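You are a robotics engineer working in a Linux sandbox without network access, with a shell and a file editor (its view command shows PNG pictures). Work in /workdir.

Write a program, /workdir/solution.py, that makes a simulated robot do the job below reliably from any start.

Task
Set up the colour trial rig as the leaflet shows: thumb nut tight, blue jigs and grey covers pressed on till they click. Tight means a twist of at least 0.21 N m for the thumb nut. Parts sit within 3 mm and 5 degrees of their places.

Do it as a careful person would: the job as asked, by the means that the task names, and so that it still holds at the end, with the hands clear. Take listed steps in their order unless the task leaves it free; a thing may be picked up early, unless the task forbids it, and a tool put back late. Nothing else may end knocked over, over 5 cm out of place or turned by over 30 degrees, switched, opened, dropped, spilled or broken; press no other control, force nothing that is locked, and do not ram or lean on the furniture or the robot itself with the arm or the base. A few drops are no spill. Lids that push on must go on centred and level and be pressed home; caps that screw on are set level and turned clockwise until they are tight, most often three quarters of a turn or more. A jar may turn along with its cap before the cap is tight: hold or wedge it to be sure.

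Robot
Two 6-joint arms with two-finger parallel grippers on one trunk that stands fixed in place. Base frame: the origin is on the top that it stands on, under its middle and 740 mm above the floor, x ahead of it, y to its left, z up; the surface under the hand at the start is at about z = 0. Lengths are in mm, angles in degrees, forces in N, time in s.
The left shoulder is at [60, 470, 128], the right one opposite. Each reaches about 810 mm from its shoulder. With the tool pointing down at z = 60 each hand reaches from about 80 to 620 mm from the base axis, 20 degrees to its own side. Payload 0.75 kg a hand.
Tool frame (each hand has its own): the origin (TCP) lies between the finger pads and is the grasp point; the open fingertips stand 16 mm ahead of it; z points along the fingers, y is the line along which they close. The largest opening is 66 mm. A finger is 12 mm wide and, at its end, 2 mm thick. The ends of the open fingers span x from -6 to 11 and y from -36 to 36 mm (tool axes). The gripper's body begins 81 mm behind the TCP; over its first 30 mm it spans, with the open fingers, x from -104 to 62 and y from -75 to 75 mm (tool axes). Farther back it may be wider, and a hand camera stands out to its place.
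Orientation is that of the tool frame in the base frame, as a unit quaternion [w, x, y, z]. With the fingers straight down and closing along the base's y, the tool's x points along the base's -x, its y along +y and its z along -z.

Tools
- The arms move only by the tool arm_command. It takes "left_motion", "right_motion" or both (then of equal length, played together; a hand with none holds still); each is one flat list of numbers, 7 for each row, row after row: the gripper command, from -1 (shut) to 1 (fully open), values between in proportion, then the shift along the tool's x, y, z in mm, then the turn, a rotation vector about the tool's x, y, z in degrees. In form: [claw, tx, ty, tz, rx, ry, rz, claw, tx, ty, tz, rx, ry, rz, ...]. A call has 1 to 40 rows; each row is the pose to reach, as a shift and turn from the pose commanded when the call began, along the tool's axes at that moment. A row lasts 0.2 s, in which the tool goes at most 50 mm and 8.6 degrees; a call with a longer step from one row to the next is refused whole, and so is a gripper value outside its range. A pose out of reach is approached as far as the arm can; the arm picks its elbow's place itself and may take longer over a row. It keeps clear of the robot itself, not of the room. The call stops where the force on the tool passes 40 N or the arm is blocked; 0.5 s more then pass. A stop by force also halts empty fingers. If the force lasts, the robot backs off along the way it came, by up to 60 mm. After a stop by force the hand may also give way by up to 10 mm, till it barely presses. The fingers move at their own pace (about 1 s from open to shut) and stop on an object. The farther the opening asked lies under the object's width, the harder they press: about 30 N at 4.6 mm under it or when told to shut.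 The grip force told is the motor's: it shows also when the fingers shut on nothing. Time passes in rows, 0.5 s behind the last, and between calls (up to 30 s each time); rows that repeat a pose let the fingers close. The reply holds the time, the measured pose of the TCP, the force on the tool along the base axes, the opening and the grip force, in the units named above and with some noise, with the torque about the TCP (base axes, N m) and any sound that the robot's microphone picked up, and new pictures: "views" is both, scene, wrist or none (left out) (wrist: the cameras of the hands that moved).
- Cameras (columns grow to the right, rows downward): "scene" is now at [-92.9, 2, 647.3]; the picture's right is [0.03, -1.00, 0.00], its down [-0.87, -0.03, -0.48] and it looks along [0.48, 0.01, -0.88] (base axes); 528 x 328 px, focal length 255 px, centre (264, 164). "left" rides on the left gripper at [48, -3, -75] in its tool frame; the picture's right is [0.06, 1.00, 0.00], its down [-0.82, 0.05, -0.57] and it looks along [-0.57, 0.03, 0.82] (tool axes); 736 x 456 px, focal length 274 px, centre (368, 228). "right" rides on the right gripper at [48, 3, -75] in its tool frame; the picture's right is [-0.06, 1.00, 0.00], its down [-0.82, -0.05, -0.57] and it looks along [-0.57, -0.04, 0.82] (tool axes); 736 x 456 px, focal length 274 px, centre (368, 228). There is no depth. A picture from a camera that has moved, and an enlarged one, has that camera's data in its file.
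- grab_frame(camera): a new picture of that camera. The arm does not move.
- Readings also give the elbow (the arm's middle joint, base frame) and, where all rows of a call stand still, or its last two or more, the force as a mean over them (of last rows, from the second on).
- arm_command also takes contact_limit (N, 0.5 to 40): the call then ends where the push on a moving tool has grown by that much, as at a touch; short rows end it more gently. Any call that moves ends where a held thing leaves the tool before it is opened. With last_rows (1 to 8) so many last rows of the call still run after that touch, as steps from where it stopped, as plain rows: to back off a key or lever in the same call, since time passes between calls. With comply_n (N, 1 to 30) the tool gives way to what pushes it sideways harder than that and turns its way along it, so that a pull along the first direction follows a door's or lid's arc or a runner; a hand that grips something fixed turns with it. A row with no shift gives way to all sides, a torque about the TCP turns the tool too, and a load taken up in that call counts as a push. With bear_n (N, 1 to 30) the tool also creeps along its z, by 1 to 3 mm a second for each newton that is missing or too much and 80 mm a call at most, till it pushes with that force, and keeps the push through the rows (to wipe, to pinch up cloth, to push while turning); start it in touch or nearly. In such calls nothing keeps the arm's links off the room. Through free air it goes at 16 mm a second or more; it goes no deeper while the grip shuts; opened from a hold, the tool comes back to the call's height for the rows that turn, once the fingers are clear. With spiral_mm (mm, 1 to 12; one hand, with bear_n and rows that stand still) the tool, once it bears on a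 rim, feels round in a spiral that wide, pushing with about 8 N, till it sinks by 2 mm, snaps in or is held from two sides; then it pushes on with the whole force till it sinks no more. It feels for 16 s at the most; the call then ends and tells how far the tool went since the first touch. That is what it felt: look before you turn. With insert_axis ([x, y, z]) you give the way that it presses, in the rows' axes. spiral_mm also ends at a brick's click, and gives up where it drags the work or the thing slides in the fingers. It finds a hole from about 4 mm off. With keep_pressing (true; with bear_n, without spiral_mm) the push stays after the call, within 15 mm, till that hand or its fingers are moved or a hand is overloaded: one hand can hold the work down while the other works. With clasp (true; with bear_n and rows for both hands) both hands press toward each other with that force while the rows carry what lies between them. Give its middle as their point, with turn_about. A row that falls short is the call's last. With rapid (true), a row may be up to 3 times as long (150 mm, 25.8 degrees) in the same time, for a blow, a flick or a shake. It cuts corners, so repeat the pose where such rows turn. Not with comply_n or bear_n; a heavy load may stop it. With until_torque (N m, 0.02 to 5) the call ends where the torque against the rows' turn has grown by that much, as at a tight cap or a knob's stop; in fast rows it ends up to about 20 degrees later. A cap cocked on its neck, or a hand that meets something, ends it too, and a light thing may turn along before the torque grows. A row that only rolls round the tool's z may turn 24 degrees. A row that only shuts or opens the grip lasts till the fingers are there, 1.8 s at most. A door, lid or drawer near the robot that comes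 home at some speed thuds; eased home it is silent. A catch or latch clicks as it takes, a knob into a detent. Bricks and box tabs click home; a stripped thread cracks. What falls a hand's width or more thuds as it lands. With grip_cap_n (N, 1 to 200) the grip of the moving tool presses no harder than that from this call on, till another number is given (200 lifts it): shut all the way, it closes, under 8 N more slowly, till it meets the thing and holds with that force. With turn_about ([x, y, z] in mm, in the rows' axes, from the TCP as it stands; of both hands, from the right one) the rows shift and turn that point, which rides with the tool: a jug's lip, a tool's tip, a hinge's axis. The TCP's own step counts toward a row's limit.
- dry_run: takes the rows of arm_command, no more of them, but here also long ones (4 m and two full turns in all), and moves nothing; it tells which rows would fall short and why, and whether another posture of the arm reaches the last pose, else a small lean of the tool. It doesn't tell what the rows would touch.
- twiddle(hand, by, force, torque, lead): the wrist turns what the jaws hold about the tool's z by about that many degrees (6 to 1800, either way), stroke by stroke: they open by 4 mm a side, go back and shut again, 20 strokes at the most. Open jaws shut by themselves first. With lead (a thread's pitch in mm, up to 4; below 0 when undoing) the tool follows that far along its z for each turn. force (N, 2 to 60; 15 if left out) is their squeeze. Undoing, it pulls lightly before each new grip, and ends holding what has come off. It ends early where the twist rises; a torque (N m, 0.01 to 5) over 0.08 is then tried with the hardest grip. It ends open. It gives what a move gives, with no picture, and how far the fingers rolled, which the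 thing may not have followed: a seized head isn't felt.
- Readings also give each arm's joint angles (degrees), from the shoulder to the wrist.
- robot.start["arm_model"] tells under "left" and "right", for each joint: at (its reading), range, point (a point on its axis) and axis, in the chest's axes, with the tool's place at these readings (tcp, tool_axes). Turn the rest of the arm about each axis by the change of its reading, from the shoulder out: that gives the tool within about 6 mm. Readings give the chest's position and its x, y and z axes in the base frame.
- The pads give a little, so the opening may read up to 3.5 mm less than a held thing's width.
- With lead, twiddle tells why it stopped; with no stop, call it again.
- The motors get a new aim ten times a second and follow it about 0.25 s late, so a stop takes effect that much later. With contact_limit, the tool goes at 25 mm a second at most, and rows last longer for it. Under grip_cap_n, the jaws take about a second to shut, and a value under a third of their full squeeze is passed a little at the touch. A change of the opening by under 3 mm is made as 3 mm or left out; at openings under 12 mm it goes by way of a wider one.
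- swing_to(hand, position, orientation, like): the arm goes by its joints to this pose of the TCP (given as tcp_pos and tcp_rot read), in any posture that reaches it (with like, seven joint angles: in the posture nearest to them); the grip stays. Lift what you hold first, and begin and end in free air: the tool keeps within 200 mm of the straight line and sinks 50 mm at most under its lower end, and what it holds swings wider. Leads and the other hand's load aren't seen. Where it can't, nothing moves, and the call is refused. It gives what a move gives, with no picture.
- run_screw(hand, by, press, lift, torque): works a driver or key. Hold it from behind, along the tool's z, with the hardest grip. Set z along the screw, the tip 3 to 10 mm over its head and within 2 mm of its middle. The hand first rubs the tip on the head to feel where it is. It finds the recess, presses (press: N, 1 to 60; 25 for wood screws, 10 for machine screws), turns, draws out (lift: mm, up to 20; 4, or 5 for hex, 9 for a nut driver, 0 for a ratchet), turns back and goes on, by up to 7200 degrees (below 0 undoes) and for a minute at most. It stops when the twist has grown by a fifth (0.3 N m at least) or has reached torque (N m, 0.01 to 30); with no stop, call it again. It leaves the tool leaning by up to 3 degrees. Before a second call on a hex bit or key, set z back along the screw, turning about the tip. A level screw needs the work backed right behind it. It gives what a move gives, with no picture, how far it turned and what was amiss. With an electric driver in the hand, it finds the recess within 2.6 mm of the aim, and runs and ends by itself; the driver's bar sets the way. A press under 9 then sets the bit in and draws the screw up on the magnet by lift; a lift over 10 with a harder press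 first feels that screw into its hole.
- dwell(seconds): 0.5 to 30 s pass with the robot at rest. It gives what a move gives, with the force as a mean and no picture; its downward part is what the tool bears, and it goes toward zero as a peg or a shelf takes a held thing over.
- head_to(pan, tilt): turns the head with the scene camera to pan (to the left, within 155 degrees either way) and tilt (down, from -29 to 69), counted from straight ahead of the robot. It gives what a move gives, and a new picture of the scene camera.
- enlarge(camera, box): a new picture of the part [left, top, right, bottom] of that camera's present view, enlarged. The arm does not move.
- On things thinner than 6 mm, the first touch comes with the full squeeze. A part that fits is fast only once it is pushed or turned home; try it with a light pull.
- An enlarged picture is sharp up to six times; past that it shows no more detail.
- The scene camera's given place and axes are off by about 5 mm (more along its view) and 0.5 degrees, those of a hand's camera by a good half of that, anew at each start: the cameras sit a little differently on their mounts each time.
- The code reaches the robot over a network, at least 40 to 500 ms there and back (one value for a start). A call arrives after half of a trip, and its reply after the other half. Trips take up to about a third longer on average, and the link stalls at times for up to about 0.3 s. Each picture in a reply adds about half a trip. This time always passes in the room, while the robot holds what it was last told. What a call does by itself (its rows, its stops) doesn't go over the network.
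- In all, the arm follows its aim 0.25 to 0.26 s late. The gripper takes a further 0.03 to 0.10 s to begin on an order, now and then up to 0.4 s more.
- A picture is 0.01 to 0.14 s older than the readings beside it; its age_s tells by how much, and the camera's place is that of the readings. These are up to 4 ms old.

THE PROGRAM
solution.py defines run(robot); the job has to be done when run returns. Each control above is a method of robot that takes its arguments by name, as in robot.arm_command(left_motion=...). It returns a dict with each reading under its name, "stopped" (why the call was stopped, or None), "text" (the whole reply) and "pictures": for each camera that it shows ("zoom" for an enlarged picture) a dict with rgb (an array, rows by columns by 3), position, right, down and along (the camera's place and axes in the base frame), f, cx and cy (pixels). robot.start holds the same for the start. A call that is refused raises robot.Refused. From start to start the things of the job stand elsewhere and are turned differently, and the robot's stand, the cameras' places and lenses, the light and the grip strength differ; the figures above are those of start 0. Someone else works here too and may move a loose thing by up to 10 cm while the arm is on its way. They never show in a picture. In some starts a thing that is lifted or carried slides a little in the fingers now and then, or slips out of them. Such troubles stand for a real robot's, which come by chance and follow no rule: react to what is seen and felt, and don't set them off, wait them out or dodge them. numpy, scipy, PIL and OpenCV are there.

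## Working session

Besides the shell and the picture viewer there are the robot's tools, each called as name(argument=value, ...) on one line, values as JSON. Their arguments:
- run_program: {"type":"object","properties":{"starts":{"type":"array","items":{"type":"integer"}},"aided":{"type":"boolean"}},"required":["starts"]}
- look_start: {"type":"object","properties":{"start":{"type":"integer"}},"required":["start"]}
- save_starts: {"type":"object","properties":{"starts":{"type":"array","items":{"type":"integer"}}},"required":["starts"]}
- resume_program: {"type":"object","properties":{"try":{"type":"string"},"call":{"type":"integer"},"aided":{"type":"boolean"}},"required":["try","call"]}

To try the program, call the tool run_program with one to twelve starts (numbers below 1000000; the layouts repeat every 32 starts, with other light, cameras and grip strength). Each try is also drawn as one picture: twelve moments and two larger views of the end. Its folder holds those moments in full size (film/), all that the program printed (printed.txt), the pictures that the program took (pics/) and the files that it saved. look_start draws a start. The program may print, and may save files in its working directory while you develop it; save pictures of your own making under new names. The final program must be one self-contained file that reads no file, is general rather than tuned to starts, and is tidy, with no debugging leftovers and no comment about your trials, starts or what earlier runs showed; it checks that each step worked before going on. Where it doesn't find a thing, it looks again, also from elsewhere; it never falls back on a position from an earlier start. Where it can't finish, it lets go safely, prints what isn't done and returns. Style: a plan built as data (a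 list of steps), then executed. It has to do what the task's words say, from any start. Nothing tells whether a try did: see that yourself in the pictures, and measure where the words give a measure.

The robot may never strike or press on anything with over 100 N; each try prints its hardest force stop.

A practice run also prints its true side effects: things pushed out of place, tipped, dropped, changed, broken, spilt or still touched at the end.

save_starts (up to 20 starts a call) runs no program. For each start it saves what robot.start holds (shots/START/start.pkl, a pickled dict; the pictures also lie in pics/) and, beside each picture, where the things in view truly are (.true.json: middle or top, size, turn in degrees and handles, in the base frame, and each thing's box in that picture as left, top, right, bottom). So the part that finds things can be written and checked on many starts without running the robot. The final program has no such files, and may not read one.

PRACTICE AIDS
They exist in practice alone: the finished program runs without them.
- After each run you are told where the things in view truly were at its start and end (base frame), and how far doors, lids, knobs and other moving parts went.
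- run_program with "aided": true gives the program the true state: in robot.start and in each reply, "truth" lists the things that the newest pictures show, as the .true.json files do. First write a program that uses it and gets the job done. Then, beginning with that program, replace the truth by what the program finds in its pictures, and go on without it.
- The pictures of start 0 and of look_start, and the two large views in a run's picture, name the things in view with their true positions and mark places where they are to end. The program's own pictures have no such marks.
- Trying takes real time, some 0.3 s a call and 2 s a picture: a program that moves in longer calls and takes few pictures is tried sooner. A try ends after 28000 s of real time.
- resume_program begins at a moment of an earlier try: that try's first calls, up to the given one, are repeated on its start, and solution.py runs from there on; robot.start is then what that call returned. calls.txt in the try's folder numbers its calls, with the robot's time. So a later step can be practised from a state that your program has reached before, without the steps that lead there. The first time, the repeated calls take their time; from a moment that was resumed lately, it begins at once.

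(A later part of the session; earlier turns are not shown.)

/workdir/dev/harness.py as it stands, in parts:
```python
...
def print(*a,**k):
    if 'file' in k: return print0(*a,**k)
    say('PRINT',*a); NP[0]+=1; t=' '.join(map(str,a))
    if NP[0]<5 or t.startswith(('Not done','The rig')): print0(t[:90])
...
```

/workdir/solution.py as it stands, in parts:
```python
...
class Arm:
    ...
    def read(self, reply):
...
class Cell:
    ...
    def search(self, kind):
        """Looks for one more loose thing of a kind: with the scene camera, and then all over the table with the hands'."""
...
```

View /workdir/runs/042_start31/film.png

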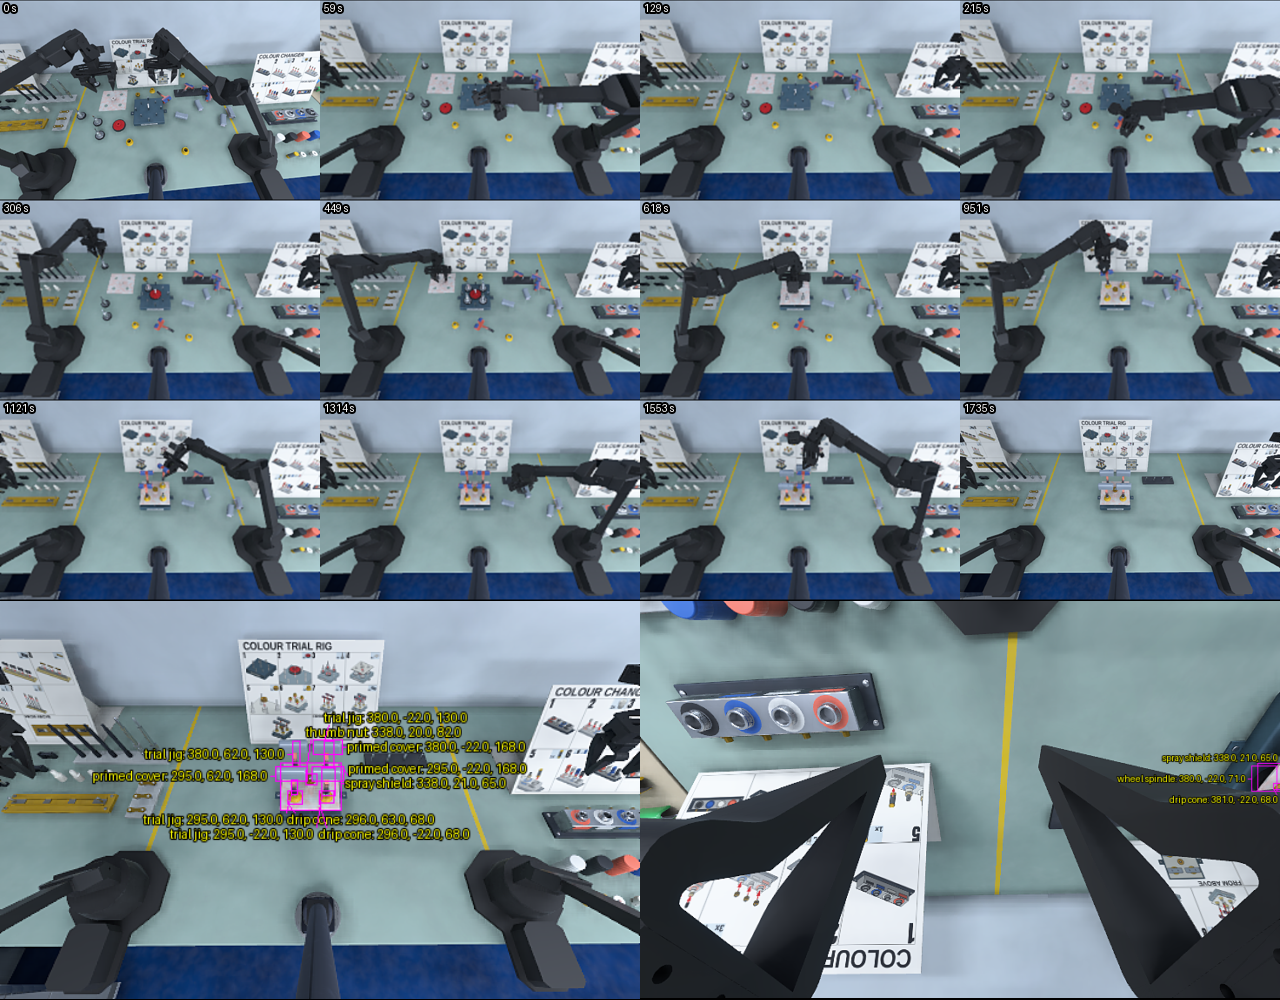

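```bash
cd /workdir && ls runs/042_start31/pics | wc -l; ls runs/042_start31/pics | tail -12; ls runs/042_start22/pics | tail -6; tail -12 runs/042_start31/calls.txt; grep -n -i "click" runs/042_start31/calls.txt | head -12; python3 - <<'E'
import cv2,numpy as np,glob
from PIL import Image
for s in (22,31):
    print(Image.open(sorted(glob.glob(f'runs/042_start{s}/film/*.png'))[-1]).size)
E
```

```text
478
907_right.json
907_right.png
908_right.json
908_right.png
910_right.json
910_right.png
911_right.json
911_right.png
912_right.json
912_right.png
913_right.json
913_right.png
921_right.json
921_right.png
922_right.json
922_right.png
923_right.json
923_right.png
847 1718.2 s arm_command
848 1719.2 s arm_command
849 1720.7 s arm_command
850 1723.1 s arm_command
851 1723.2 s grab_frame
852 1723.7 s grab_frame
853 1727.1 s arm_command
854 1727.2 s grab_frame
855 1727.6 s grab_frame
856 1728.1 s grab_frame
857 1728.6 s grab_frame
858 1734.9 s arm_command
(640, 400)
(640, 400)
```

```bash
cd /workdir && python3 - <<'E'
import cv2,numpy as np,glob
tiles=[]
for s in range(22,32):
    f=sorted(glob.glob(f'runs/042_start{s}/pics/*.png'),key=lambda p:int(p.split('/')[-1].split('_')[0]))[-1]
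    im=cv2.resize(cv2.imread(f),(490,304),interpolation=cv2.INTER_AREA)
    cv2.putText(im,str(s),(5,20),0,0.7,(0,255,255),2); tiles.append(im)
tiles+= [np.zeros_like(tiles[0])]*2
cv2.imwrite('/tmp/m1.png',np.vstack([np.hstack(tiles[i:i+3]) for i in range(0,12,3)]))
tiles=[]
for s in range(22,32):
    f=sorted(glob.glob(f'runs/042_start{s}/film/*.png'))[-1]
    im=cv2.imread(f)[30:320,130:520]
    cv2.putText(im,str(s),(5,20),0,0.7,(0,255,255),2); tiles.append(im)
tiles+= [np.zeros_like(tiles[0])]*2
cv2.imwrite('/tmp/m2.png',np.vstack([np.hstack(tiles[i:i+4]) for i in range(0,12,4)]))
E
```

```text
(no output)
```

View /tmp/m1.png

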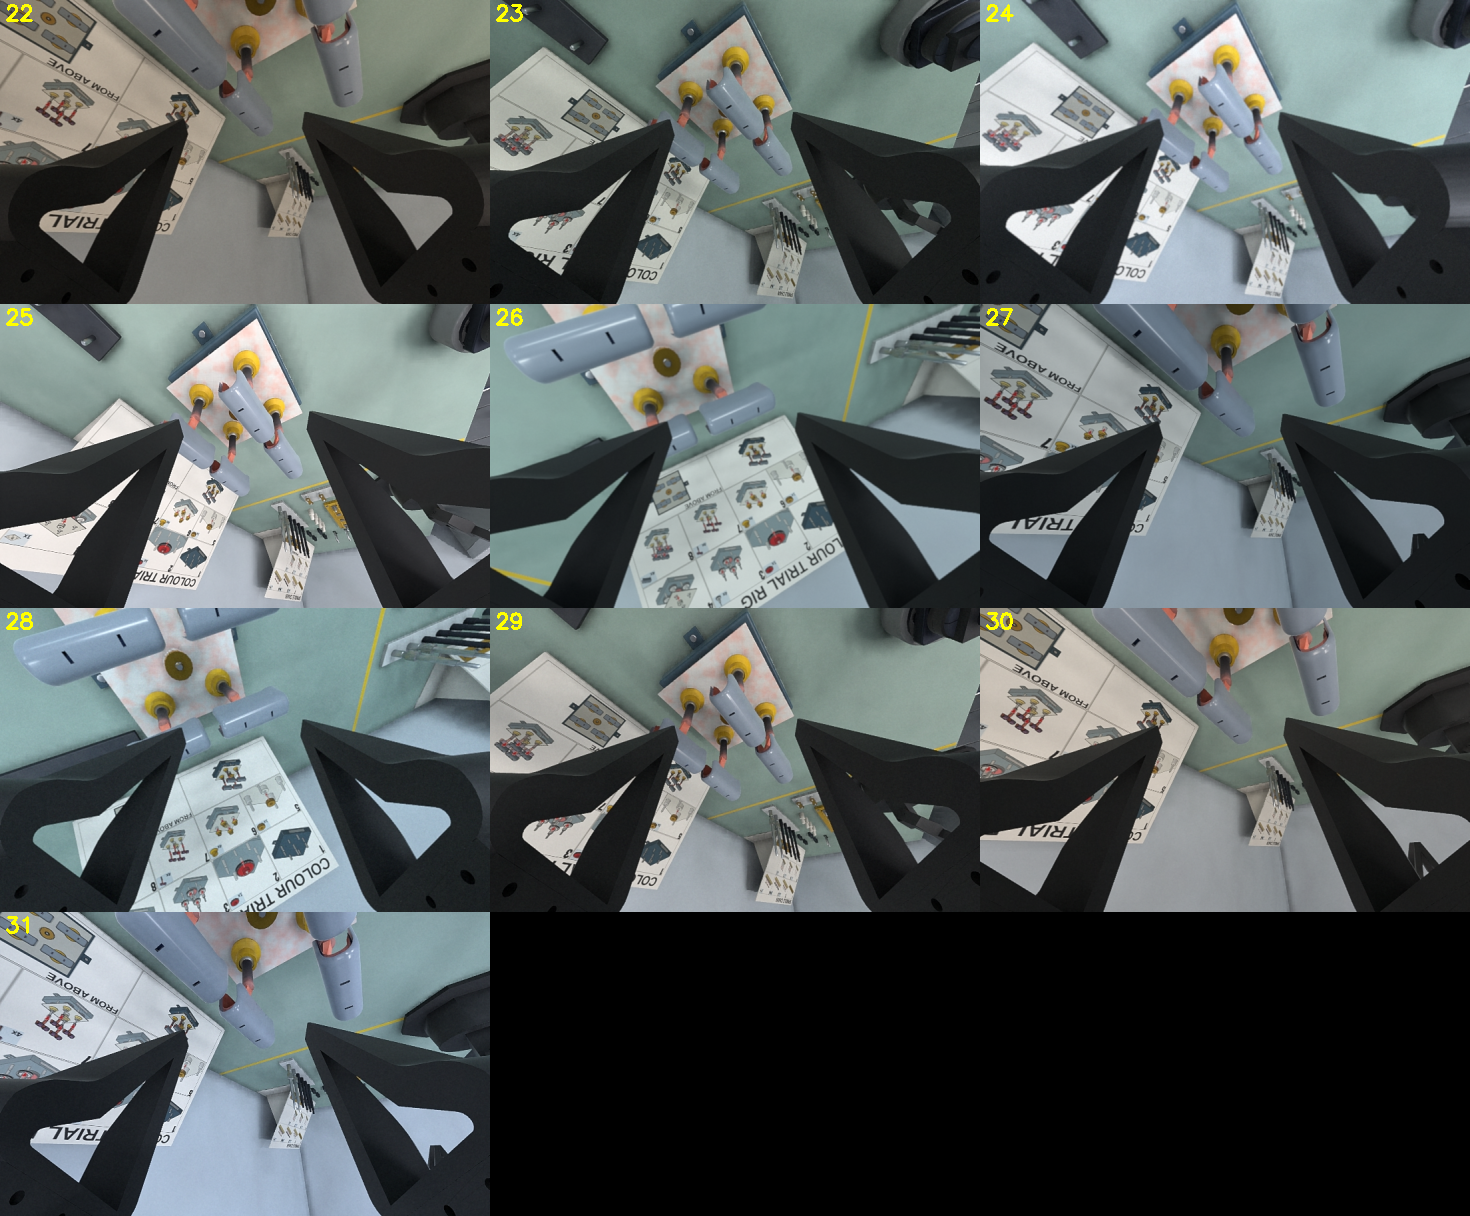

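View /tmp/m2.png

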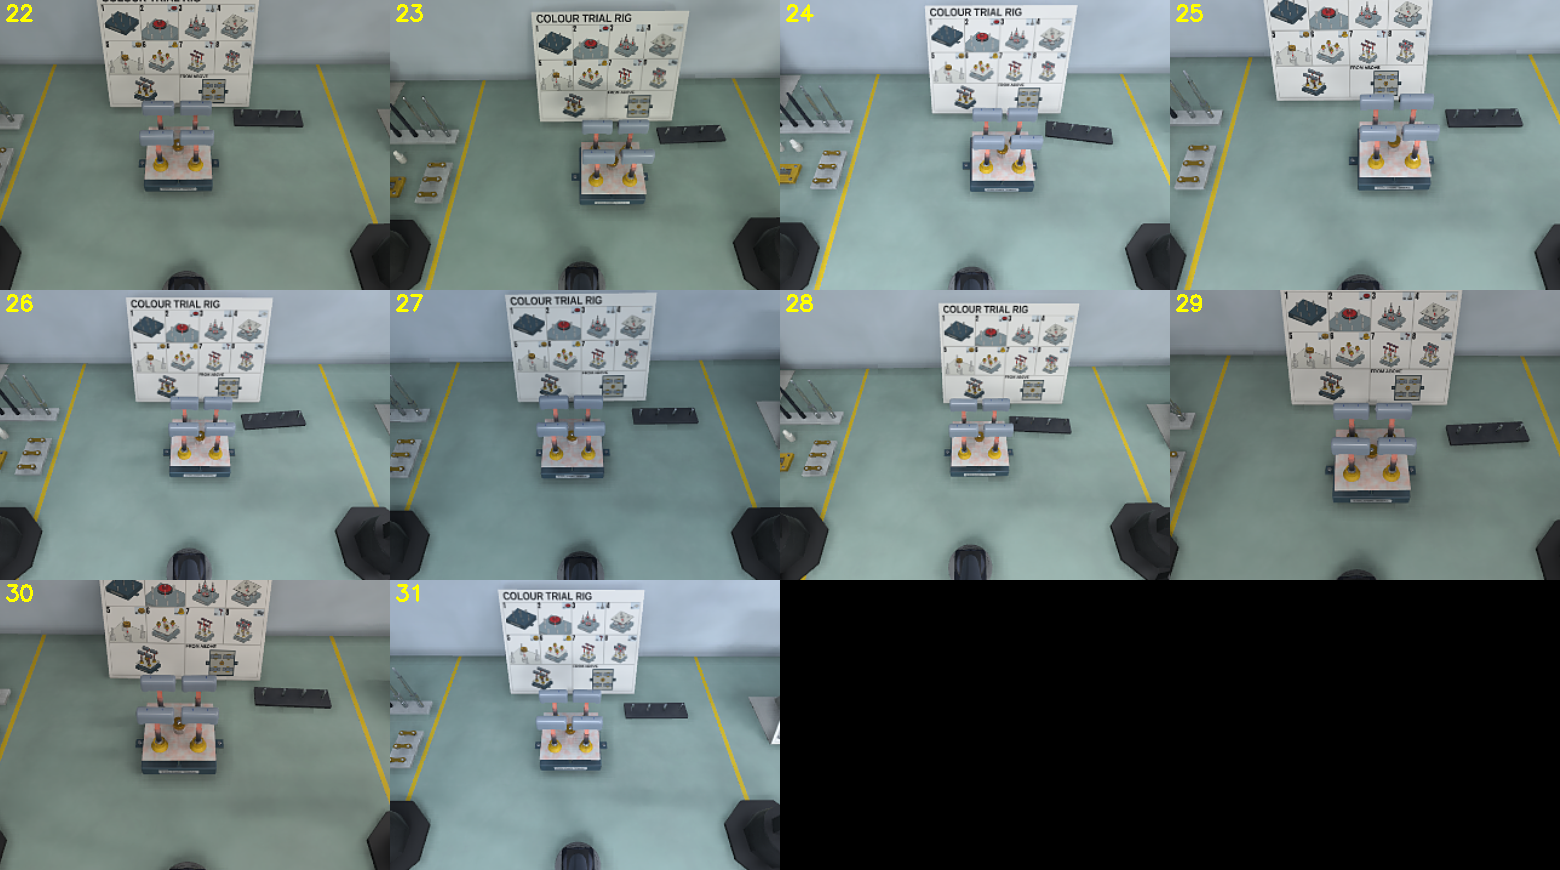

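```bash
cd /workdir && cat src/g_planning.py
```

```text
# --------------------------------------------------------------------------
# Room to move: obstacles, routes and the choice of grasps
# --------------------------------------------------------------------------

JOINT_REACH = np.array([9, 9, 8, 4, 4, 2])  # about how far the hand goes for a degree of each joint
TIGHT, ROOMY = 1.5, 14.0  # the clearance wanted at the work, and on the way


class Thing:
    def __init__(self, kind, T, merit=0.0):
        self.kind, self.shape, self.merit = kind, kind.shape, merit
        self.T = self.surveyed = T
        self.seat = None
        self.seen_close = False
        self.misses = 0

    @property
    def loose(self):
        return self.seat is None and self.kind in PARTS

    @property
    def doubtful(self):
        return self.loose and not self.seen_close and self.merit < 0.75

    @property
    def middle(self):
        return apply(self.T, self.shape.centre)

    @property
    def cloud(self):
        return apply(self.T, self.shape.cloud)


class Load:
    """A thing in the hand; grip is its pose in the tool's frame, and origin the stance in which it was taken."""

    def __init__(self, thing, grip, origin=None):
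        self.thing, self.shape, self.grip, self.origin = thing, thing.shape, grip, origin


class Obstacles:
    """The table top and a cloud of points to keep away from."""

    def __init__(self, clouds):
        points = np.vstack(clouds)
        self.points = points[np.argsort(points[:, 1])]
        self.y = self.points[:, 1].copy()

    def around(self, points, T, reach):
        """The lowest of some points at pose T, and the obstacles near them, in their own frame."""
        world = apply(T, points)
        low, high = world.min(0) - reach, world.max(0) + reach
        slab = self.points[slice(*np.searchsorted(self.y, (low[1], high[1])))]
        slab = slab[slab[:, 2] > low[2]]
        return low[2] + reach, apply(inv(T), slab[(slab[:, 0] > low[0]) & (slab[:, 0] < high[0])])

    def gap(self, shape, T, reach):
        height, near = self.around(shape.points, T, reach)
        return min(height, shape.gap(near, reach))

    def finger_gap(self, T, opening, reach):
        height, near = self.around(np.vstack(finger_points(opening)), T, reach)
        near[:, 1] = np.abs(near[:, 1]) - opening / 2
        return min(height, FINGER.gap(near, reach))

    def clearance(self, arm, q, opening, load=None, reach=ROOMY):
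        """The room round the fingers and their load; the bulkier parts of the arm need some more."""
        frames = arm.frames(q)
        T = frames[-1]
        return min(self.finger_gap(T, opening, reach), self.gap(PALM, T, reach + 5) - 5,
                   self.gap(LIMB, frames[2], reach + 5) - 5,
                   self.gap(load.shape, T @ load.grip, reach) if load else reach,
                   np.interp(stand_gap(arm, T, opening), (-5, 0, 10, 20), (0, TIGHT, 4, reach + ROOMY)))


def stand_gap(arm, T, opening):
    """How far the hand is from the zone round its stand which the robot refuses to enter."""
    if np.linalg.norm((T[:3, 3] - 100 * T[:3, 2] - arm.shoulder)[:2]) > 300:
        return np.inf
    x, y, z = (apply(T, np.vstack([*finger_points(opening), PALM.cloud[::7]])) - arm.shoulder * (1, 1, 0)).T
    return min(np.maximum(np.hypot(x, y) - radius, z - top).min() for radius, top in ((110, 85), (55, 170)))


def raised(arm, q, height):
    """A posture with the tool higher, and nearer to the shoulder where the reach calls for it."""
    T = arm.tool(q)
    inward = unit((arm.shoulder - T[:3, 3]) * (1, 1, 0))
    for pull in (0, 0.3, 0.6, 1, -0.5) if height else ():
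        higher = arm.solve(shift(*(height * (UP + pull * inward))) @ T, 2)
        if higher is not None and np.abs(higher - q).max() < 50:
            return higher
    return q


def route(arm, goal, obstacles, opening, margin=ROOMY):
    """Postures to pass on the way to a goal: over the things on the table, and no higher than needed."""
    start = arm.q

    def room(q):
        return obstacles.clearance(arm, q, opening, arm.load, margin)

    def underside(q):
        load = [apply(arm.load.grip, arm.load.shape.points)] if arm.load else []
        return apply(arm.tool(q), np.vstack([*finger_points(opening), PALM.points] + load))[:, 2].min()

    def free(a, b, least):
        shares = np.linspace(0, 1, int(np.abs(b - a) @ JOINT_REACH / 25) + 3)[1:]
        return all(room(a + (b - a) * share) >= least for share in np.random.default_rng(0).permutation(shares))

    leaving, arriving = min(room(start), margin) - 2, min(room(goal), margin) - 2
    near = np.linalg.norm(arm.tool(start)[:3, 3] - arm.tool(goal)[:3, 3]) < 80
    if near and free(start, goal, min(leaving, arriving)):
        return [goal]
    for level in (100, 130, 165, 205, 250):
        first, last = (raised(arm, q, max(level - underside(q), 0)) for q in (start, goal))
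        if free(start, first, leaving) and free(last, goal, arriving) and free(first, last, margin - 2):
            return [first, last, goal]
    way = explore(start, goal, lambda a, b: free(a, b, min(leaving, arriving)))
    if way is None:
        raise Trouble("no free way for the %s arm" % arm.name)
    return way


def explore(start, goal, free):
    """Grows trees of free moves from both ends till they meet. Returns the shortened way, or None."""
    rng, trees = np.random.default_rng(0), ([[start]], [[goal]])

    def nearest(tree, q):
        return min(tree, key=lambda branch: np.abs(branch[-1] - q) @ JOINT_REACH)

    for turn in range(1200):
        aim = start + (goal - start) * rng.uniform(-0.1, 1.1, 6) + rng.normal((0, -15, 0, 0, 0, 0), (14, 14, 18, 18, 18, 18))
        aim = np.clip(aim, np.r_[JOINT_LOW[:4] + 5, 20, -170], JOINT_HIGH - 5)
        branch = nearest(trees[turn % 2], aim)
        q = branch[-1] + (aim - branch[-1]) * min(1, 200 / (np.abs(aim - branch[-1]) @ JOINT_REACH))
        if free(branch[-1], q):
            trees[turn % 2].append(branch + [q])
            other = nearest(trees[1 - turn % 2], q)
            if free(q, other[-1]):
                way, short = (branch + [q] + other[::-1])[::1 - turn % 2 * 2], []
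                while len(way) > 1:
                    way = way[next(k for k in range(len(way) - 1, 0, -1) if k == 1 or free(way[0], way[k])):]
                    short.append(way[0])
                return short
    return None


def strain(q):
    """What speaks against a posture: a stretched elbow, and a wrist near its limits."""
    return (max(0, 55 - q[2]) / 10 + max(0, q[2] - 155) / 10 + abs(q[3]) / 50 + (q[5] / 130) ** 2
            + max(0, q[4] - 112) / 10 + max(0, 35 - q[4]) / 10)


class Stance:
    """The hand at a thing: where it grips, and where it hovers empty and loaded."""

    def __init__(self, arm, grasp, place, opening, empty, loaded, cost):
        self.arm, self.grasp, self.place, self.opening = arm, grasp, place, opening
        self.empty, self.loaded, self.cost, self.tool = empty, loaded, cost, place @ grasp.T

    def way(self, hover):
        """The shift from the grip to a hover."""
        return self.arm.tool(hover)[:3, 3] - self.tool[:3, 3]


def stance(arm, thing, grasp, place, obstacles, lift=0.0, limit=np.inf):
    """Plans a grasp of a thing at a place, which it has to leave straight up by lift. None if there is no room."""
    T = place @ grasp.T
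    q = arm.solve(T)
    if q is None or strain(q) >= limit:
        return None
    gaps = {grasp.width + spare: obstacles.clearance(arm, q, grasp.width + spare, reach=6) for spare in (14, 8)}
    opening = max(gaps, key=lambda width: min(gaps[width], 3) + width / 100)
    if gaps[opening] < TIGHT:
        return None
    itself, load = Obstacles([apply(place, thing.shape.cloud)]), Load(thing, inv(grasp.T))

    def hover(direction, least, clear):
        for distance in range(15, 170, 15):
            there = arm.solve(shift(*(direction * distance)) @ T, 3)
            if there is None or np.abs(there - q).max() > 50 or obstacles.clearance(arm, there, opening, reach=2) < TIGHT:
                return None
            if distance >= least and clear(there) >= ROOMY - 2:
                return there
        return None

    empty = hover(-T[:3, 2], 60, lambda there: min(o.clearance(arm, there, opening) for o in (obstacles, itself)))
    if empty is None:
        return None
    inward = unit((arm.shoulder - T[:3, 3]) * (1, 1, 0))
    for slant in (0, 0.35) if lift == 0 and place[2, 3] < 45 else (0,):
        loaded = q if lift is None else hover(unit(UP + slant * inward), lift + 15,
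                                              lambda there: obstacles.clearance(arm, there, grasp.width, load))
        if loaded is not None:
            cost = max(strain(q), strain(loaded)) + (6 - gaps[opening]) / 3 + (opening < grasp.width + 10) / 2
            cost += 6 * slant + 3 * arm.sameness(T) + max(10 - stand_gap(arm, T, opening), 0)
            return Stance(arm, grasp, place, opening, empty, loaded, cost)
    return None


def best_stance(arm, thing, grasp, places, obstacles, lift=0.0, limit=np.inf):
    """The cheapest stance at any of some (pose, cost) places."""
    hand = apply(grasp.T, np.vstack([*finger_points(grasp.width + 8), PALM.points]))
    rows = np.array([place[2] for place, _ in places])
    upright = (rows[:, :3] @ grasp.T[:3, 2] < -0.25) & ((hand @ rows[:, :3].T).min(0) + rows[:, 3] > TIGHT)
    postures = [(arm.solve(place @ grasp.T), place, cost)
                for (place, cost), ok in zip(places, upright) if ok and cost < limit]
    best = None
    for _, place, cost in sorted((p for p in postures if p[0] is not None), key=lambda p: strain(p[0]) + p[2]):
        found = stance(arm, thing, grasp, place, obstacles, lift, limit - cost)
        if found and found.cost + cost < limit:
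            found.cost += cost
            best, limit = found, found.cost
    return best


def alike(kind, T):
    """The poses in which a thing looks as it does at T, at no cost."""
    return [(T @ rz(yaw), 0.0) for yaw in kind.turns]


EASY = {True: 7.5, False: 14.0}  # the most that a good move costs, to the rig or to the table
Move = collections.namedtuple("Move", "thing pick put cost final")


class Destination:
    """Some (pose, cost) places for a thing; it remembers the best stance there for each arm and grasp."""

    def __init__(self, thing, places, obstacles, lift=0.0, final=False):
        self.thing, self.obstacles, self.final = thing, obstacles, final
        self.grasps = sorted((g for g in thing.kind.grasps if places and not (final and g.rough)), key=lambda g: g.cost)
        self.stance = functools.cache(lambda arm, grasp: best_stance(arm, thing, grasp, places, obstacles, lift))

    def move(self, arms, T, limit=np.inf):
        """The best move that brings the thing here from pose T, or None."""
        thing, places, best = self.thing, alike(self.thing.kind, T), None
        for grasp, arm in itertools.product(self.grasps, arms):
            pick = grasp.cost < limit and best_stance(arm, thing, grasp, places, self.obstacles, 0, limit - grasp.cost)
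            put = pick and self.stance(arm, grasp)
            if put and grasp.cost + pick.cost + put.cost < limit:
                limit = grasp.cost + pick.cost + put.cost
                best = Move(thing, pick, put, limit, self.final)
        return best


def free_spots(thing, obstacles, rig, shunned=(0, 0), distance=0):
    """A few roomy points of the table with their costs: near the thing and the rig, and a distance off a shunned point."""
    x, y = rig.T[:2, 3]
    spots = np.mgrid[130:500:20, y - 390:y + 390:20].reshape(2, -1).T
    spots = spots[np.linalg.norm(spots - shunned[:2], axis=1) > distance]
    room = cKDTree(obstacles.points[:, :2]).query(spots)[0] - thing.shape.radius
    cost = np.maximum(60 - room, 0) / 15 + np.linalg.norm(spots - thing.middle[:2], axis=1) / 300
    cost += np.linalg.norm(spots - (x - 80, y), axis=1) / 200
    hidden = (spots[:, 0] > x) & (np.abs(spots[:, 1] - y) < 190)
    chosen = []
    for k in np.argsort(cost):
        if room[k] > 8 and not hidden[k] and all(np.linalg.norm(spots[k] - spots[j]) > 110 for j in chosen):
            chosen.append(k)
    return [(spots[k], cost[k]) for k in chosen[:5]]


LETTING_GO = ((0, 0), (0, 9), (12, 0), (-12, 0), (22, 0), (-22, 0))  # lean, and height over the table


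def releases(thing, spots, tilts, ways=LETTING_GO):
    """Poses at some spots from which the thing, let go, comes to lie with one of the tilts, the first if it can be."""
    shape = thing.shape
    lies = [(shift(z=height) @ toppled(tilt + lean, shape) @ rz(spin), abs(lean) / 10 + height - 2.5 * gain)
            for gain, tilt in enumerate(reversed(tilts)) for lean, height in ways
            if thing.kind.lie(rx(tilt + lean)) == tilt for spin in ((90, -90) if shape.round else (0,))]
    return [(shift(*spot) @ rz(yaw) @ T, cost + extra) for spot, cost in spots
            for yaw in range(0, 360, 30) for T, extra in lies]


def righting(thing, spots, obstacles):
    """The destination at which a thing comes to lie in a handier way than now."""
    tilts = thing.kind.tilts
    return Destination(thing, releases(thing, spots, tilts[:tilts.index(thing.kind.lie(thing.T))]), obstacles)


def restaging(arms, thing, spots, obstacles, onward):
    """The destination at which a thing lies as it does now, but can go on to one of the onward destinations."""
    places, known = [], {}
    for place, cost in releases(thing, spots, [thing.kind.lie(thing.T)], LETTING_GO[:1]):
        key = tuple(np.r_[place[:2, 3], 10 * place[:3, 2], 10 * place[:3, 0] * (not thing.shape.round)].round())
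        if key not in known:
            known[key] = next(filter(None, (d.move(arms, place, EASY[d.final]) for d in onward)), None)
        if known[key]:
            places.append((place, cost + known[key].cost))
    return Destination(thing, places, obstacles)


def lying_over(thing, T, others):
    """Those of the others that a thing at pose T would meet when it is lifted."""
    raised = [inv(shift(z=height) @ T) for height in range(4, 120, 4)]
    near = [t for t in others if t is not thing
            and np.linalg.norm((t.middle - apply(T, thing.shape.centre))[:2]) < t.shape.radius + thing.shape.radius]
    return [t for t in near if t.middle[2] > T[2, 3] - 15
            and any(thing.shape.gap(apply(back, t.cloud), 0) < -(1 if thing.kind is SHIELD else 2.5) for back in raised)]
```

```bash
cd /workdir && python3 - <<'E'
import cv2,numpy as np,glob,json
fs=sorted(glob.glob('runs/042_start31/pics/*.png'),key=lambda p:int(p.split('/')[-1].split('_')[0]))
print([f.split('/')[-1][:-4] for f in fs if 'zoom' not in f][:110])
E
grep -n -i -E "stop|left the" runs/042_start31/calls.txt | head; sed -n 1,5p runs/042_start31/calls.txt
```

```text
['000_scene', '000_left', '000_right', '004_scene', '019_right', '021_right', '024_right', '026_right', '029_right', '032_right', '034_right', '037_right', '039_right', '044_left', '046_left', '049_left', '052_left', '054_left', '057_left', '059_left', '062_left', '064_left', '069_right', '075_right', '082_scene', '097_right', '102_right', '106_right', '111_right', '115_left', '120_left', '124_left', '126_left', '137_left', '139_left', '145_left', '148_left', '150_left', '161_left', '164_left', '169_left', '172_left', '175_left', '182_left', '184_left', '190_left', '193_left', '195_left', '202_left', '204_left', '209_left', '213_left',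 '215_left', '226_left', '228_left', '233_left', '240_scene', '254_left', '262_left', '265_left', '267_left', '282_left', '284_left', '292_left', '296_left', '298_left', '306_left', '308_left', '360_left', '362_left', '373_left', '379_left', '382_left', '384_left', '396_left', '400_right', '410_right', '413_right', '415_right', '425_right', '427_right', '432_right', '435_right', '437_right', '446_right', '449_right', '454_right', '458_right', '460_right', '470_right', '474_left', '479_left', '482_left', '484_left', '493_left', '494_left', '496_left', '505_left', '507_left', '518_left', '521_right', '526_right', '530_right', '532_right', '542_right', '543_right', '546_left', '556_left', '559_left', '570_left']
1 3.8 s arm_command
2 8.9 s arm_command
3 10.1 s head_to
4 10.3 s enlarge
5 10.5 s enlarge
```

```bash
cd /workdir && python3 - <<'E'
import cv2,numpy as np
tiles=[]
for n in ('226_left','228_left','233_left','254_left','262_left','265_left','267_left','282_left','284_left'):
    im=cv2.resize(cv2.imread(f'runs/042_start31/pics/{n}.png'),(490,304),interpolation=cv2.INTER_AREA)
    cv2.putText(im,n,(5,20),0,0.7,(0,255,255),2); tiles.append(im)
cv2.imwrite('/tmp/m1.png',np.vstack([np.hstack(tiles[i:i+3]) for i in range(0,9,3)]))
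E
grep -n "def sameness" -A10 src/e_arm.py; sed -n 95,165p src/c_parts.py
```

```text
83:    def sameness(self, T):
84-        """How much of what was tried lies near a tool pose."""
85-        return sum(np.exp(-np.square(np.linalg.norm((T - other)[:3], axis=0) / (0.35, 0.35, 0.35, 25)).sum())
86-                   for other in self.tried)
87-
88-    # Readings
89-
90-    def read(self, reply):
91-        name = self.name
92-        q = np.delete(reply[name + "_joint angles"], 2)
93-        w, x, y, z = reply[name + "_tcp_rot"]

class Grasp:
    """A tool pose in a thing's frame: a point of the thing lies between the pads, depth behind their tips.
    A rough grasp is only for moving the thing about on the table."""

    def __init__(self, point, turn, depth, width, cost=0.0, rough=False):
        self.T = shift(*point) @ turn @ DOWN @ shift(-PAD_MIDDLE, 0, depth - FINGERTIP)
        self.width, self.cost, self.rough = width, cost, rough


def from_above(height, depth, width, yaws=(0,), leans=(0, 10, -10, 20, -20, 30, -30, -40), along=0.0, rough=False):
    return [Grasp((along, 0, height), rz(yaw) @ ry(lean), depth - abs(lean) / 20, width, abs(lean) / 12, rough)
            for yaw in yaws for lean in leans]


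def from_side(height, depth, width):
    """Grasps of a round thing that has fallen over."""
    return ([Grasp((0, 0, height), ry(way * lean), depth, width, 4, True) for lean in (80, 95, 110, 125) for way in BOTH]
            + from_above(height, depth + 2.5, width, leans=(40, 48, -48, 56, -56, 64, -64), rough=True))


def across_channel(edge, centre, radius, slant, depth, places, leans):
    """Grasps of a channel on its side, between the upper wall's edge (y, z) and the round back (z, radius).
    The tool slants toward the back; slanting the other way, it takes the lower wall's edge."""
    side, a = np.sign(edge[0]), np.radians(slant)
    width = radius + abs(edge[0] * np.sin(a)) + (centre - edge[1]) * np.cos(a)
    y, z = (0, centre) + (radius - width / 2) * np.array([-side * np.sin(a), np.cos(a)])
    return [Grasp((along, y, z), rx(side * (slant - 90)) @ rz(yaw) @ ry(lean), depth - abs(lean) / 10, width,
                  abs(2 - abs(slant) / 15) + abs(lean) / 10 + abs(along) / 10, True)
            for along in places for yaw in (0, 180) for lean in leans]


def toppled(tilt, shape):
    """The shape lying on the table, tipped about its x."""
    T = rx(tilt) @ shift(*-shape.centre)
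    return shift(z=-apply(T, shape.points)[:, 2].min()) @ T


class Kind:
    """tilts are the ways it can lie on a table, the handiest first; turns are the yaws that leave it the same."""

    def __init__(self, name, shape, colour, count=1, grasps=(), tilts=(0,), turns=range(0, 360, 15), usual=(0,)):
        self.name, self.shape, self.colour, self.count = name, shape, colour, count
        self.grasps, self.tilts, self.turns, self.usual = grasps, tilts, turns, usual

    def lie(self, T):
        """The tilt that a thing at pose T is nearest to."""
        return min(self.tilts, key=lambda tilt: min(angle_between((T @ rz(yaw))[2, :3], rx(tilt)[2, :3])
                                                    for yaw in self.turns))

    def levelled(self, T):
        """The pose in which a thing at T comes to rest on the table."""
        rests = (rx(self.lie(T)) @ rz(yaw) for yaw in self.turns)
        up = min((R[2, :3] for R in rests), key=lambda axis: angle_between(axis, T[2, :3]))
        T = about(min(apply(T, self.shape.points), key=lambda point: point[2]), swing(T[:3, :3] @ up, UP)) @ T
        return shift(z=-apply(T, self.shape.points)[:, 2].min()) @ T

    def is_usual(self, T):
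        return self.lie(T) in self.usual + self.tilts[:1]


BASE = Kind("base", base_shape(), "base", turns=(0, 180))
RACK = Kind("rack", rack_shape(), "black", turns=(0, 180))
LEAFLET = Kind("leaflet", Shape([Solid(np.vstack([corners((0, 190), (-210, 210), [0]),
                                                  corners([150], (-210, 210), [260])]), "paper")], spacing=10),
               "paper", turns=(0,))
WHEEL = Kind("drive wheel", Shape(wheel(35.6, 30.9, "red") + [turned([(12, 12), (12, 24.1)], "red")],
                                  [circle(5.4, 0), circle(5.4, 24.1)]),
             "red", 1, from_above(19.5, 5, 24) + from_side(19.5, 2.5, 24)
             + [Grasp((way * 21, 0, 6), rx(180) @ ry(way * lean), 3, 63, 4, True) for lean in (30, 42) for way in BOTH],
             (0, 90, 180))
```

View /tmp/m1.png

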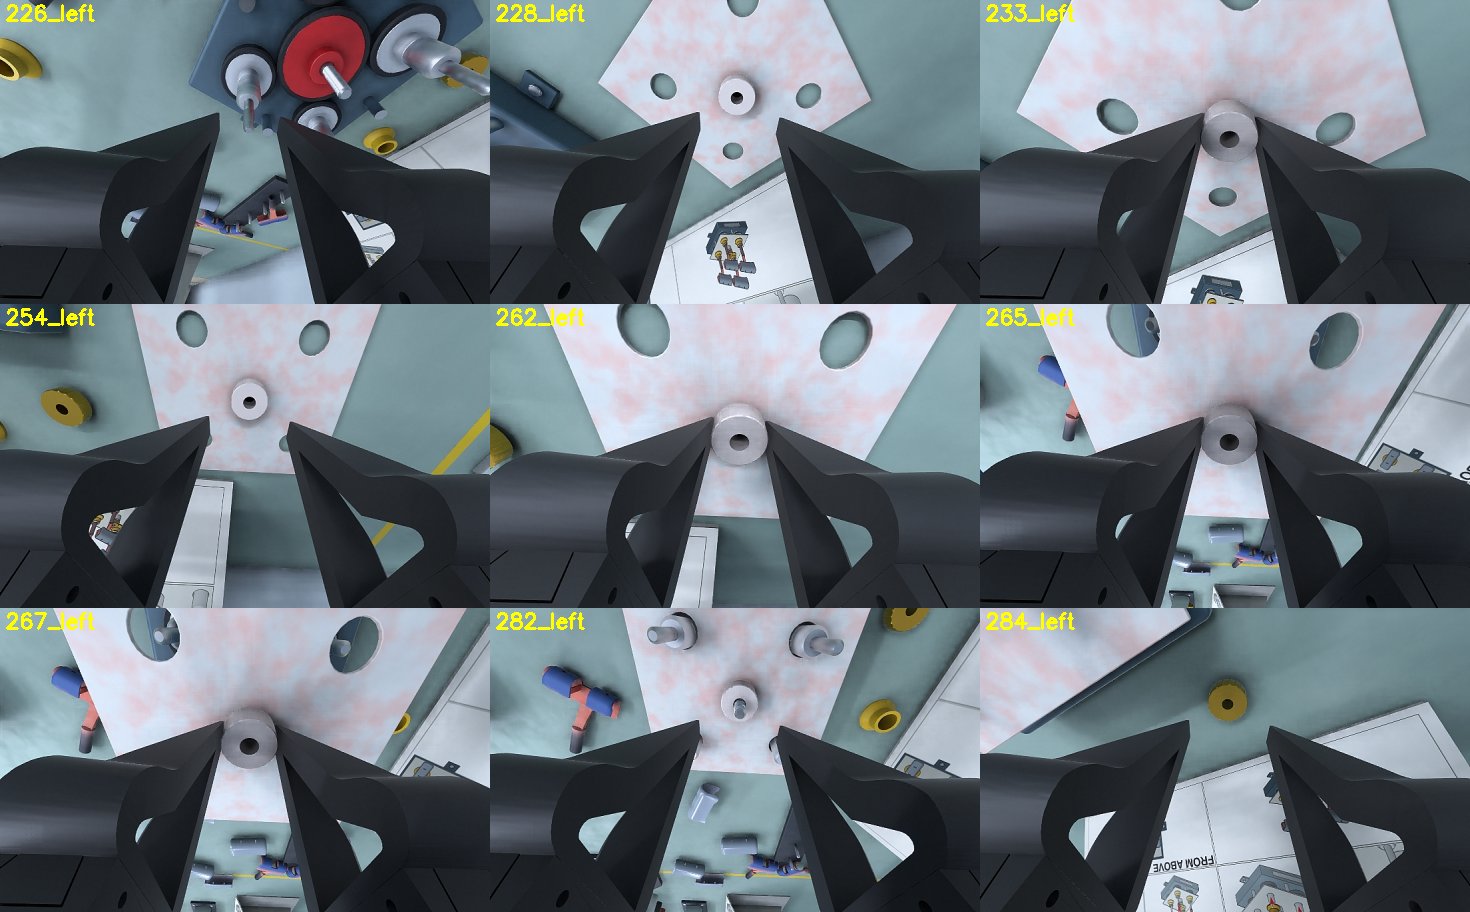

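```bash
cd /workdir && python3 - <<'E'
import re,glob,numpy as np
for f in sorted(glob.glob('runs/040*/trace.txt')):
    L=open(f).read().split('\n')
    i=[k for k,l in enumerate(L) if 'STEP tighten' in l][-1]
    j=next(k for k in range(i+1,len(L)) if 'STEP' in L[k])
    seg=L[i:j]; a=next(k for k,l in enumerate(seg) if 'open 0.0' in l); b=next(k for k,l in enumerate(seg) if k>a and 'open 42' in l)
    tw=[float(re.search(r'Mz (-?[\d.]+)',l).group(1)) for l in seg[a+1:b] if 'Mz' in l]
    i0=[k for k,l in enumerate(L) if 'STEP run_down' in l][0]
    free=[float(re.search(r'Mz (-?[\d.]+)',l).group(1)) for l in L[i0:i] if 'Mz' in l and ' n=' in l and float(re.search(r' w ([\d.]+)',l).group(1))<33]
    print(f.split('/')[1],'free strokes',free,'| tightening',tw[-6:])
E
echo; grep -nE "#" solution.py | grep -v "^[0-9]*:# ---" | cut -c1-170; echo; grep -niE "\btrials?\b|\bstarts? [0-9]|debug|todo|earlier run|practice|truth|open\(|pickle|print\(" solution.py | cut -c1-170; cmp solution.py runs/042_start22/solution.py && echo same-as-tested; cat runs/042_start*/printed.txt | sort | uniq -c
```

```text
040_start100 free strokes [0.04, 0.04, 0.09, 0.06, 0.09, 0.02, -0.08] | tightening [0.09, -0.04, 0.0, 0.2, 0.2, 0.35]
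040_start103 free strokes [0.06, 0.03, 0.06, 0.08, 0.06, 0.06, -0.02] | tightening [0.1, 0.17, 0.28, 0.26, 0.32, 0.36]
040_start104 free strokes [-0.02, 0.07, 0.04, -0.02, 0.02, 0.06, -0.05] | tightening [0.27, 0.26, 0.37]
040_start107 free strokes [0.06, 0.03, 0.06, 0.02, 0.04, 0.04, -0.18] | tightening [0.2, 0.24, 0.25, 0.28, 0.3, 0.37]
040_start108 free strokes [0.09, 0.06, 0.04, 0.05, 0.04, 0.05, -0.16] | tightening [0.2, 0.29, 0.28, 0.34]
040_start110 free strokes [0.04, 0.06, 0.04, 0.05, 0.03, 0.07, -0.02] | tightening [0.05, 0.13, 0.21, 0.26, 0.27, 0.35]
040_start114 free strokes [0.06, 0.06, 0.05, 0.1, 0.03, 0.06, -0.05] | tightening [-0.02, 0.01, 0.12, 0.17, 0.25, 0.34]
040_start115 free strokes [0.06, 0.05, 0.03, 0.02, 0.06, 0.05, -0.13] | tightening [0.1, 0.16, 0.24, 0.24, 0.32, 0.35]
040_start116 free strokes [0.05, 0.06, 0.06, 0.07, 0.02, 0.04, -0.11] | tightening [0.08, 0.22, 0.24, 0.3, 0.35]
040_start117 free strokes [0.03, 0.07, 0.07, 0.03, 0.02, 0.09, -0.19] | tightening [0.29, 0.4]
040_start96 free strokes [0.1, 0.05, 0.03, 0.08, 0.04, 0.06, -0.16] | tightening [0.23, 0.29, 0.33]
040_start98 free strokes [0.05, 0.05, 0.06, 0.02, 0.08, 0.05, -0.02] | tightening [0.13, 0.12, 0.23, 0.3, 0.31, 0.34]

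21:# Rigid transforms (4 x 4, mm and degrees)
102:# Shapes: unions of convex solids, with the curves that show on them
212:# The hand and the things of the job
410:# Pictures, and fitting shapes to their edges
596:# The arms
601:JOINT_STIFFNESS = np.array([43, 265, 227, 10.4, 37, 10.4])  # N m per radian
602:JOINT_PLAY = np.array([0.12, 1.1, 0.39, 0.11, 0.15, 0.135])  # half the dead band of friction, degrees
632:        self.tried = []  # the tool poses at which the present step has worked on a thing
634:    # Kinematics
682:    # Readings
710:    # Motion
853:# Hand cameras, and calibration of the arms by what they see
856:GAZE = unit([-0.36, 0, 0.93])  # a line of sight in the tool's axes that the fingers leave free
937:# Room to move: obstacles, routes and the choice of grasps
940:JOINT_REACH = np.array([9, 9, 8, 4, 4, 2])  # about how far the hand goes for a degree of each joint
941:TIGHT, ROOMY = 1.5, 14.0  # the clearance wanted at the work, and on the way
1157:EASY = {True: 7.5, False: 14.0}  # the most that a good move costs, to the rig or to the table
1197:LETTING_GO = ((0, 0), (0, 9), (12, 0), (-12, 0), (22, 0), (-22, 0))  # lean, and height over the table
1238:# Finding things: a picture is laid flat on the table and matched by colour
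1243:BENCH_ENDS = (-740, 560)  # in y; other people's things lie beyond
1245:FAR_EDGE = 196  # of the table, from the foot of the leaflet
1247:PALETTE = {  # ranges of brightness, red over green and blue over green, counted from the table's
1567:# The work cell: what is known about it, and looking at it with the hands
1574:                (220, 300), (0, 520), (0, -680))  # points of the table to look at for a lost thing, counted from the rig
1594:        self.upset = set()  # kinds of which a thing may have fallen over
1598:    # What is where
1625:    # Moving about
1674:    # Looking with the scene camera
1739:    # Looking with the hands
1829:# Taking things and putting them down
1832:ELBOW_ROOM = 130.0  # things as near as this may keep the hand from another
1833:NARROW = 12.0  # the opening of fingers that push
2090:# Checking the parts on the rig
2095:         COVER: from_above(19, 5, 25.2, (0, 180), LEANS)}  # for turning and pressing a part on its seat
2160:        off -= ray * (off[:2] @ ray[:2]) / (ray[:2] @ ray[:2] + 0.05)  # distance is what a picture tells least well
2173:# Putting the rig together
2379:# The plan

1:"""Sets up the colour trial rig as its leaflet shows.
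389:JIG = Kind("trial jig", jig_shape(), "jig", 4,
2459:            print("While recovering:", trouble)
2476:            print("Could not %s: %s." % (step.title, trouble))
2479:    print("Not done: %s." % "; ".join(step.title for step in undone) if undone else "The rig is set up.")
same-as-tested
      1 Could not put on the drive wheel: the right arm stopped: stopped in row 12 (right hand): the held thing left the tool; the commanded pose is now the measured one.
      1 Could not put on the far left cover: the primed cover was missed.
      1 Could not put on the far right cover: the right arm stopped: stopped in row 4 (right hand): the held thing left the tool; the commanded pose is now the measured one.
      1 Could not put on the spray shield: the left arm stopped: stopped in row 5 (left hand): the held thing left the tool; the commanded pose is now the measured one.
     10 The rig is set up.
```

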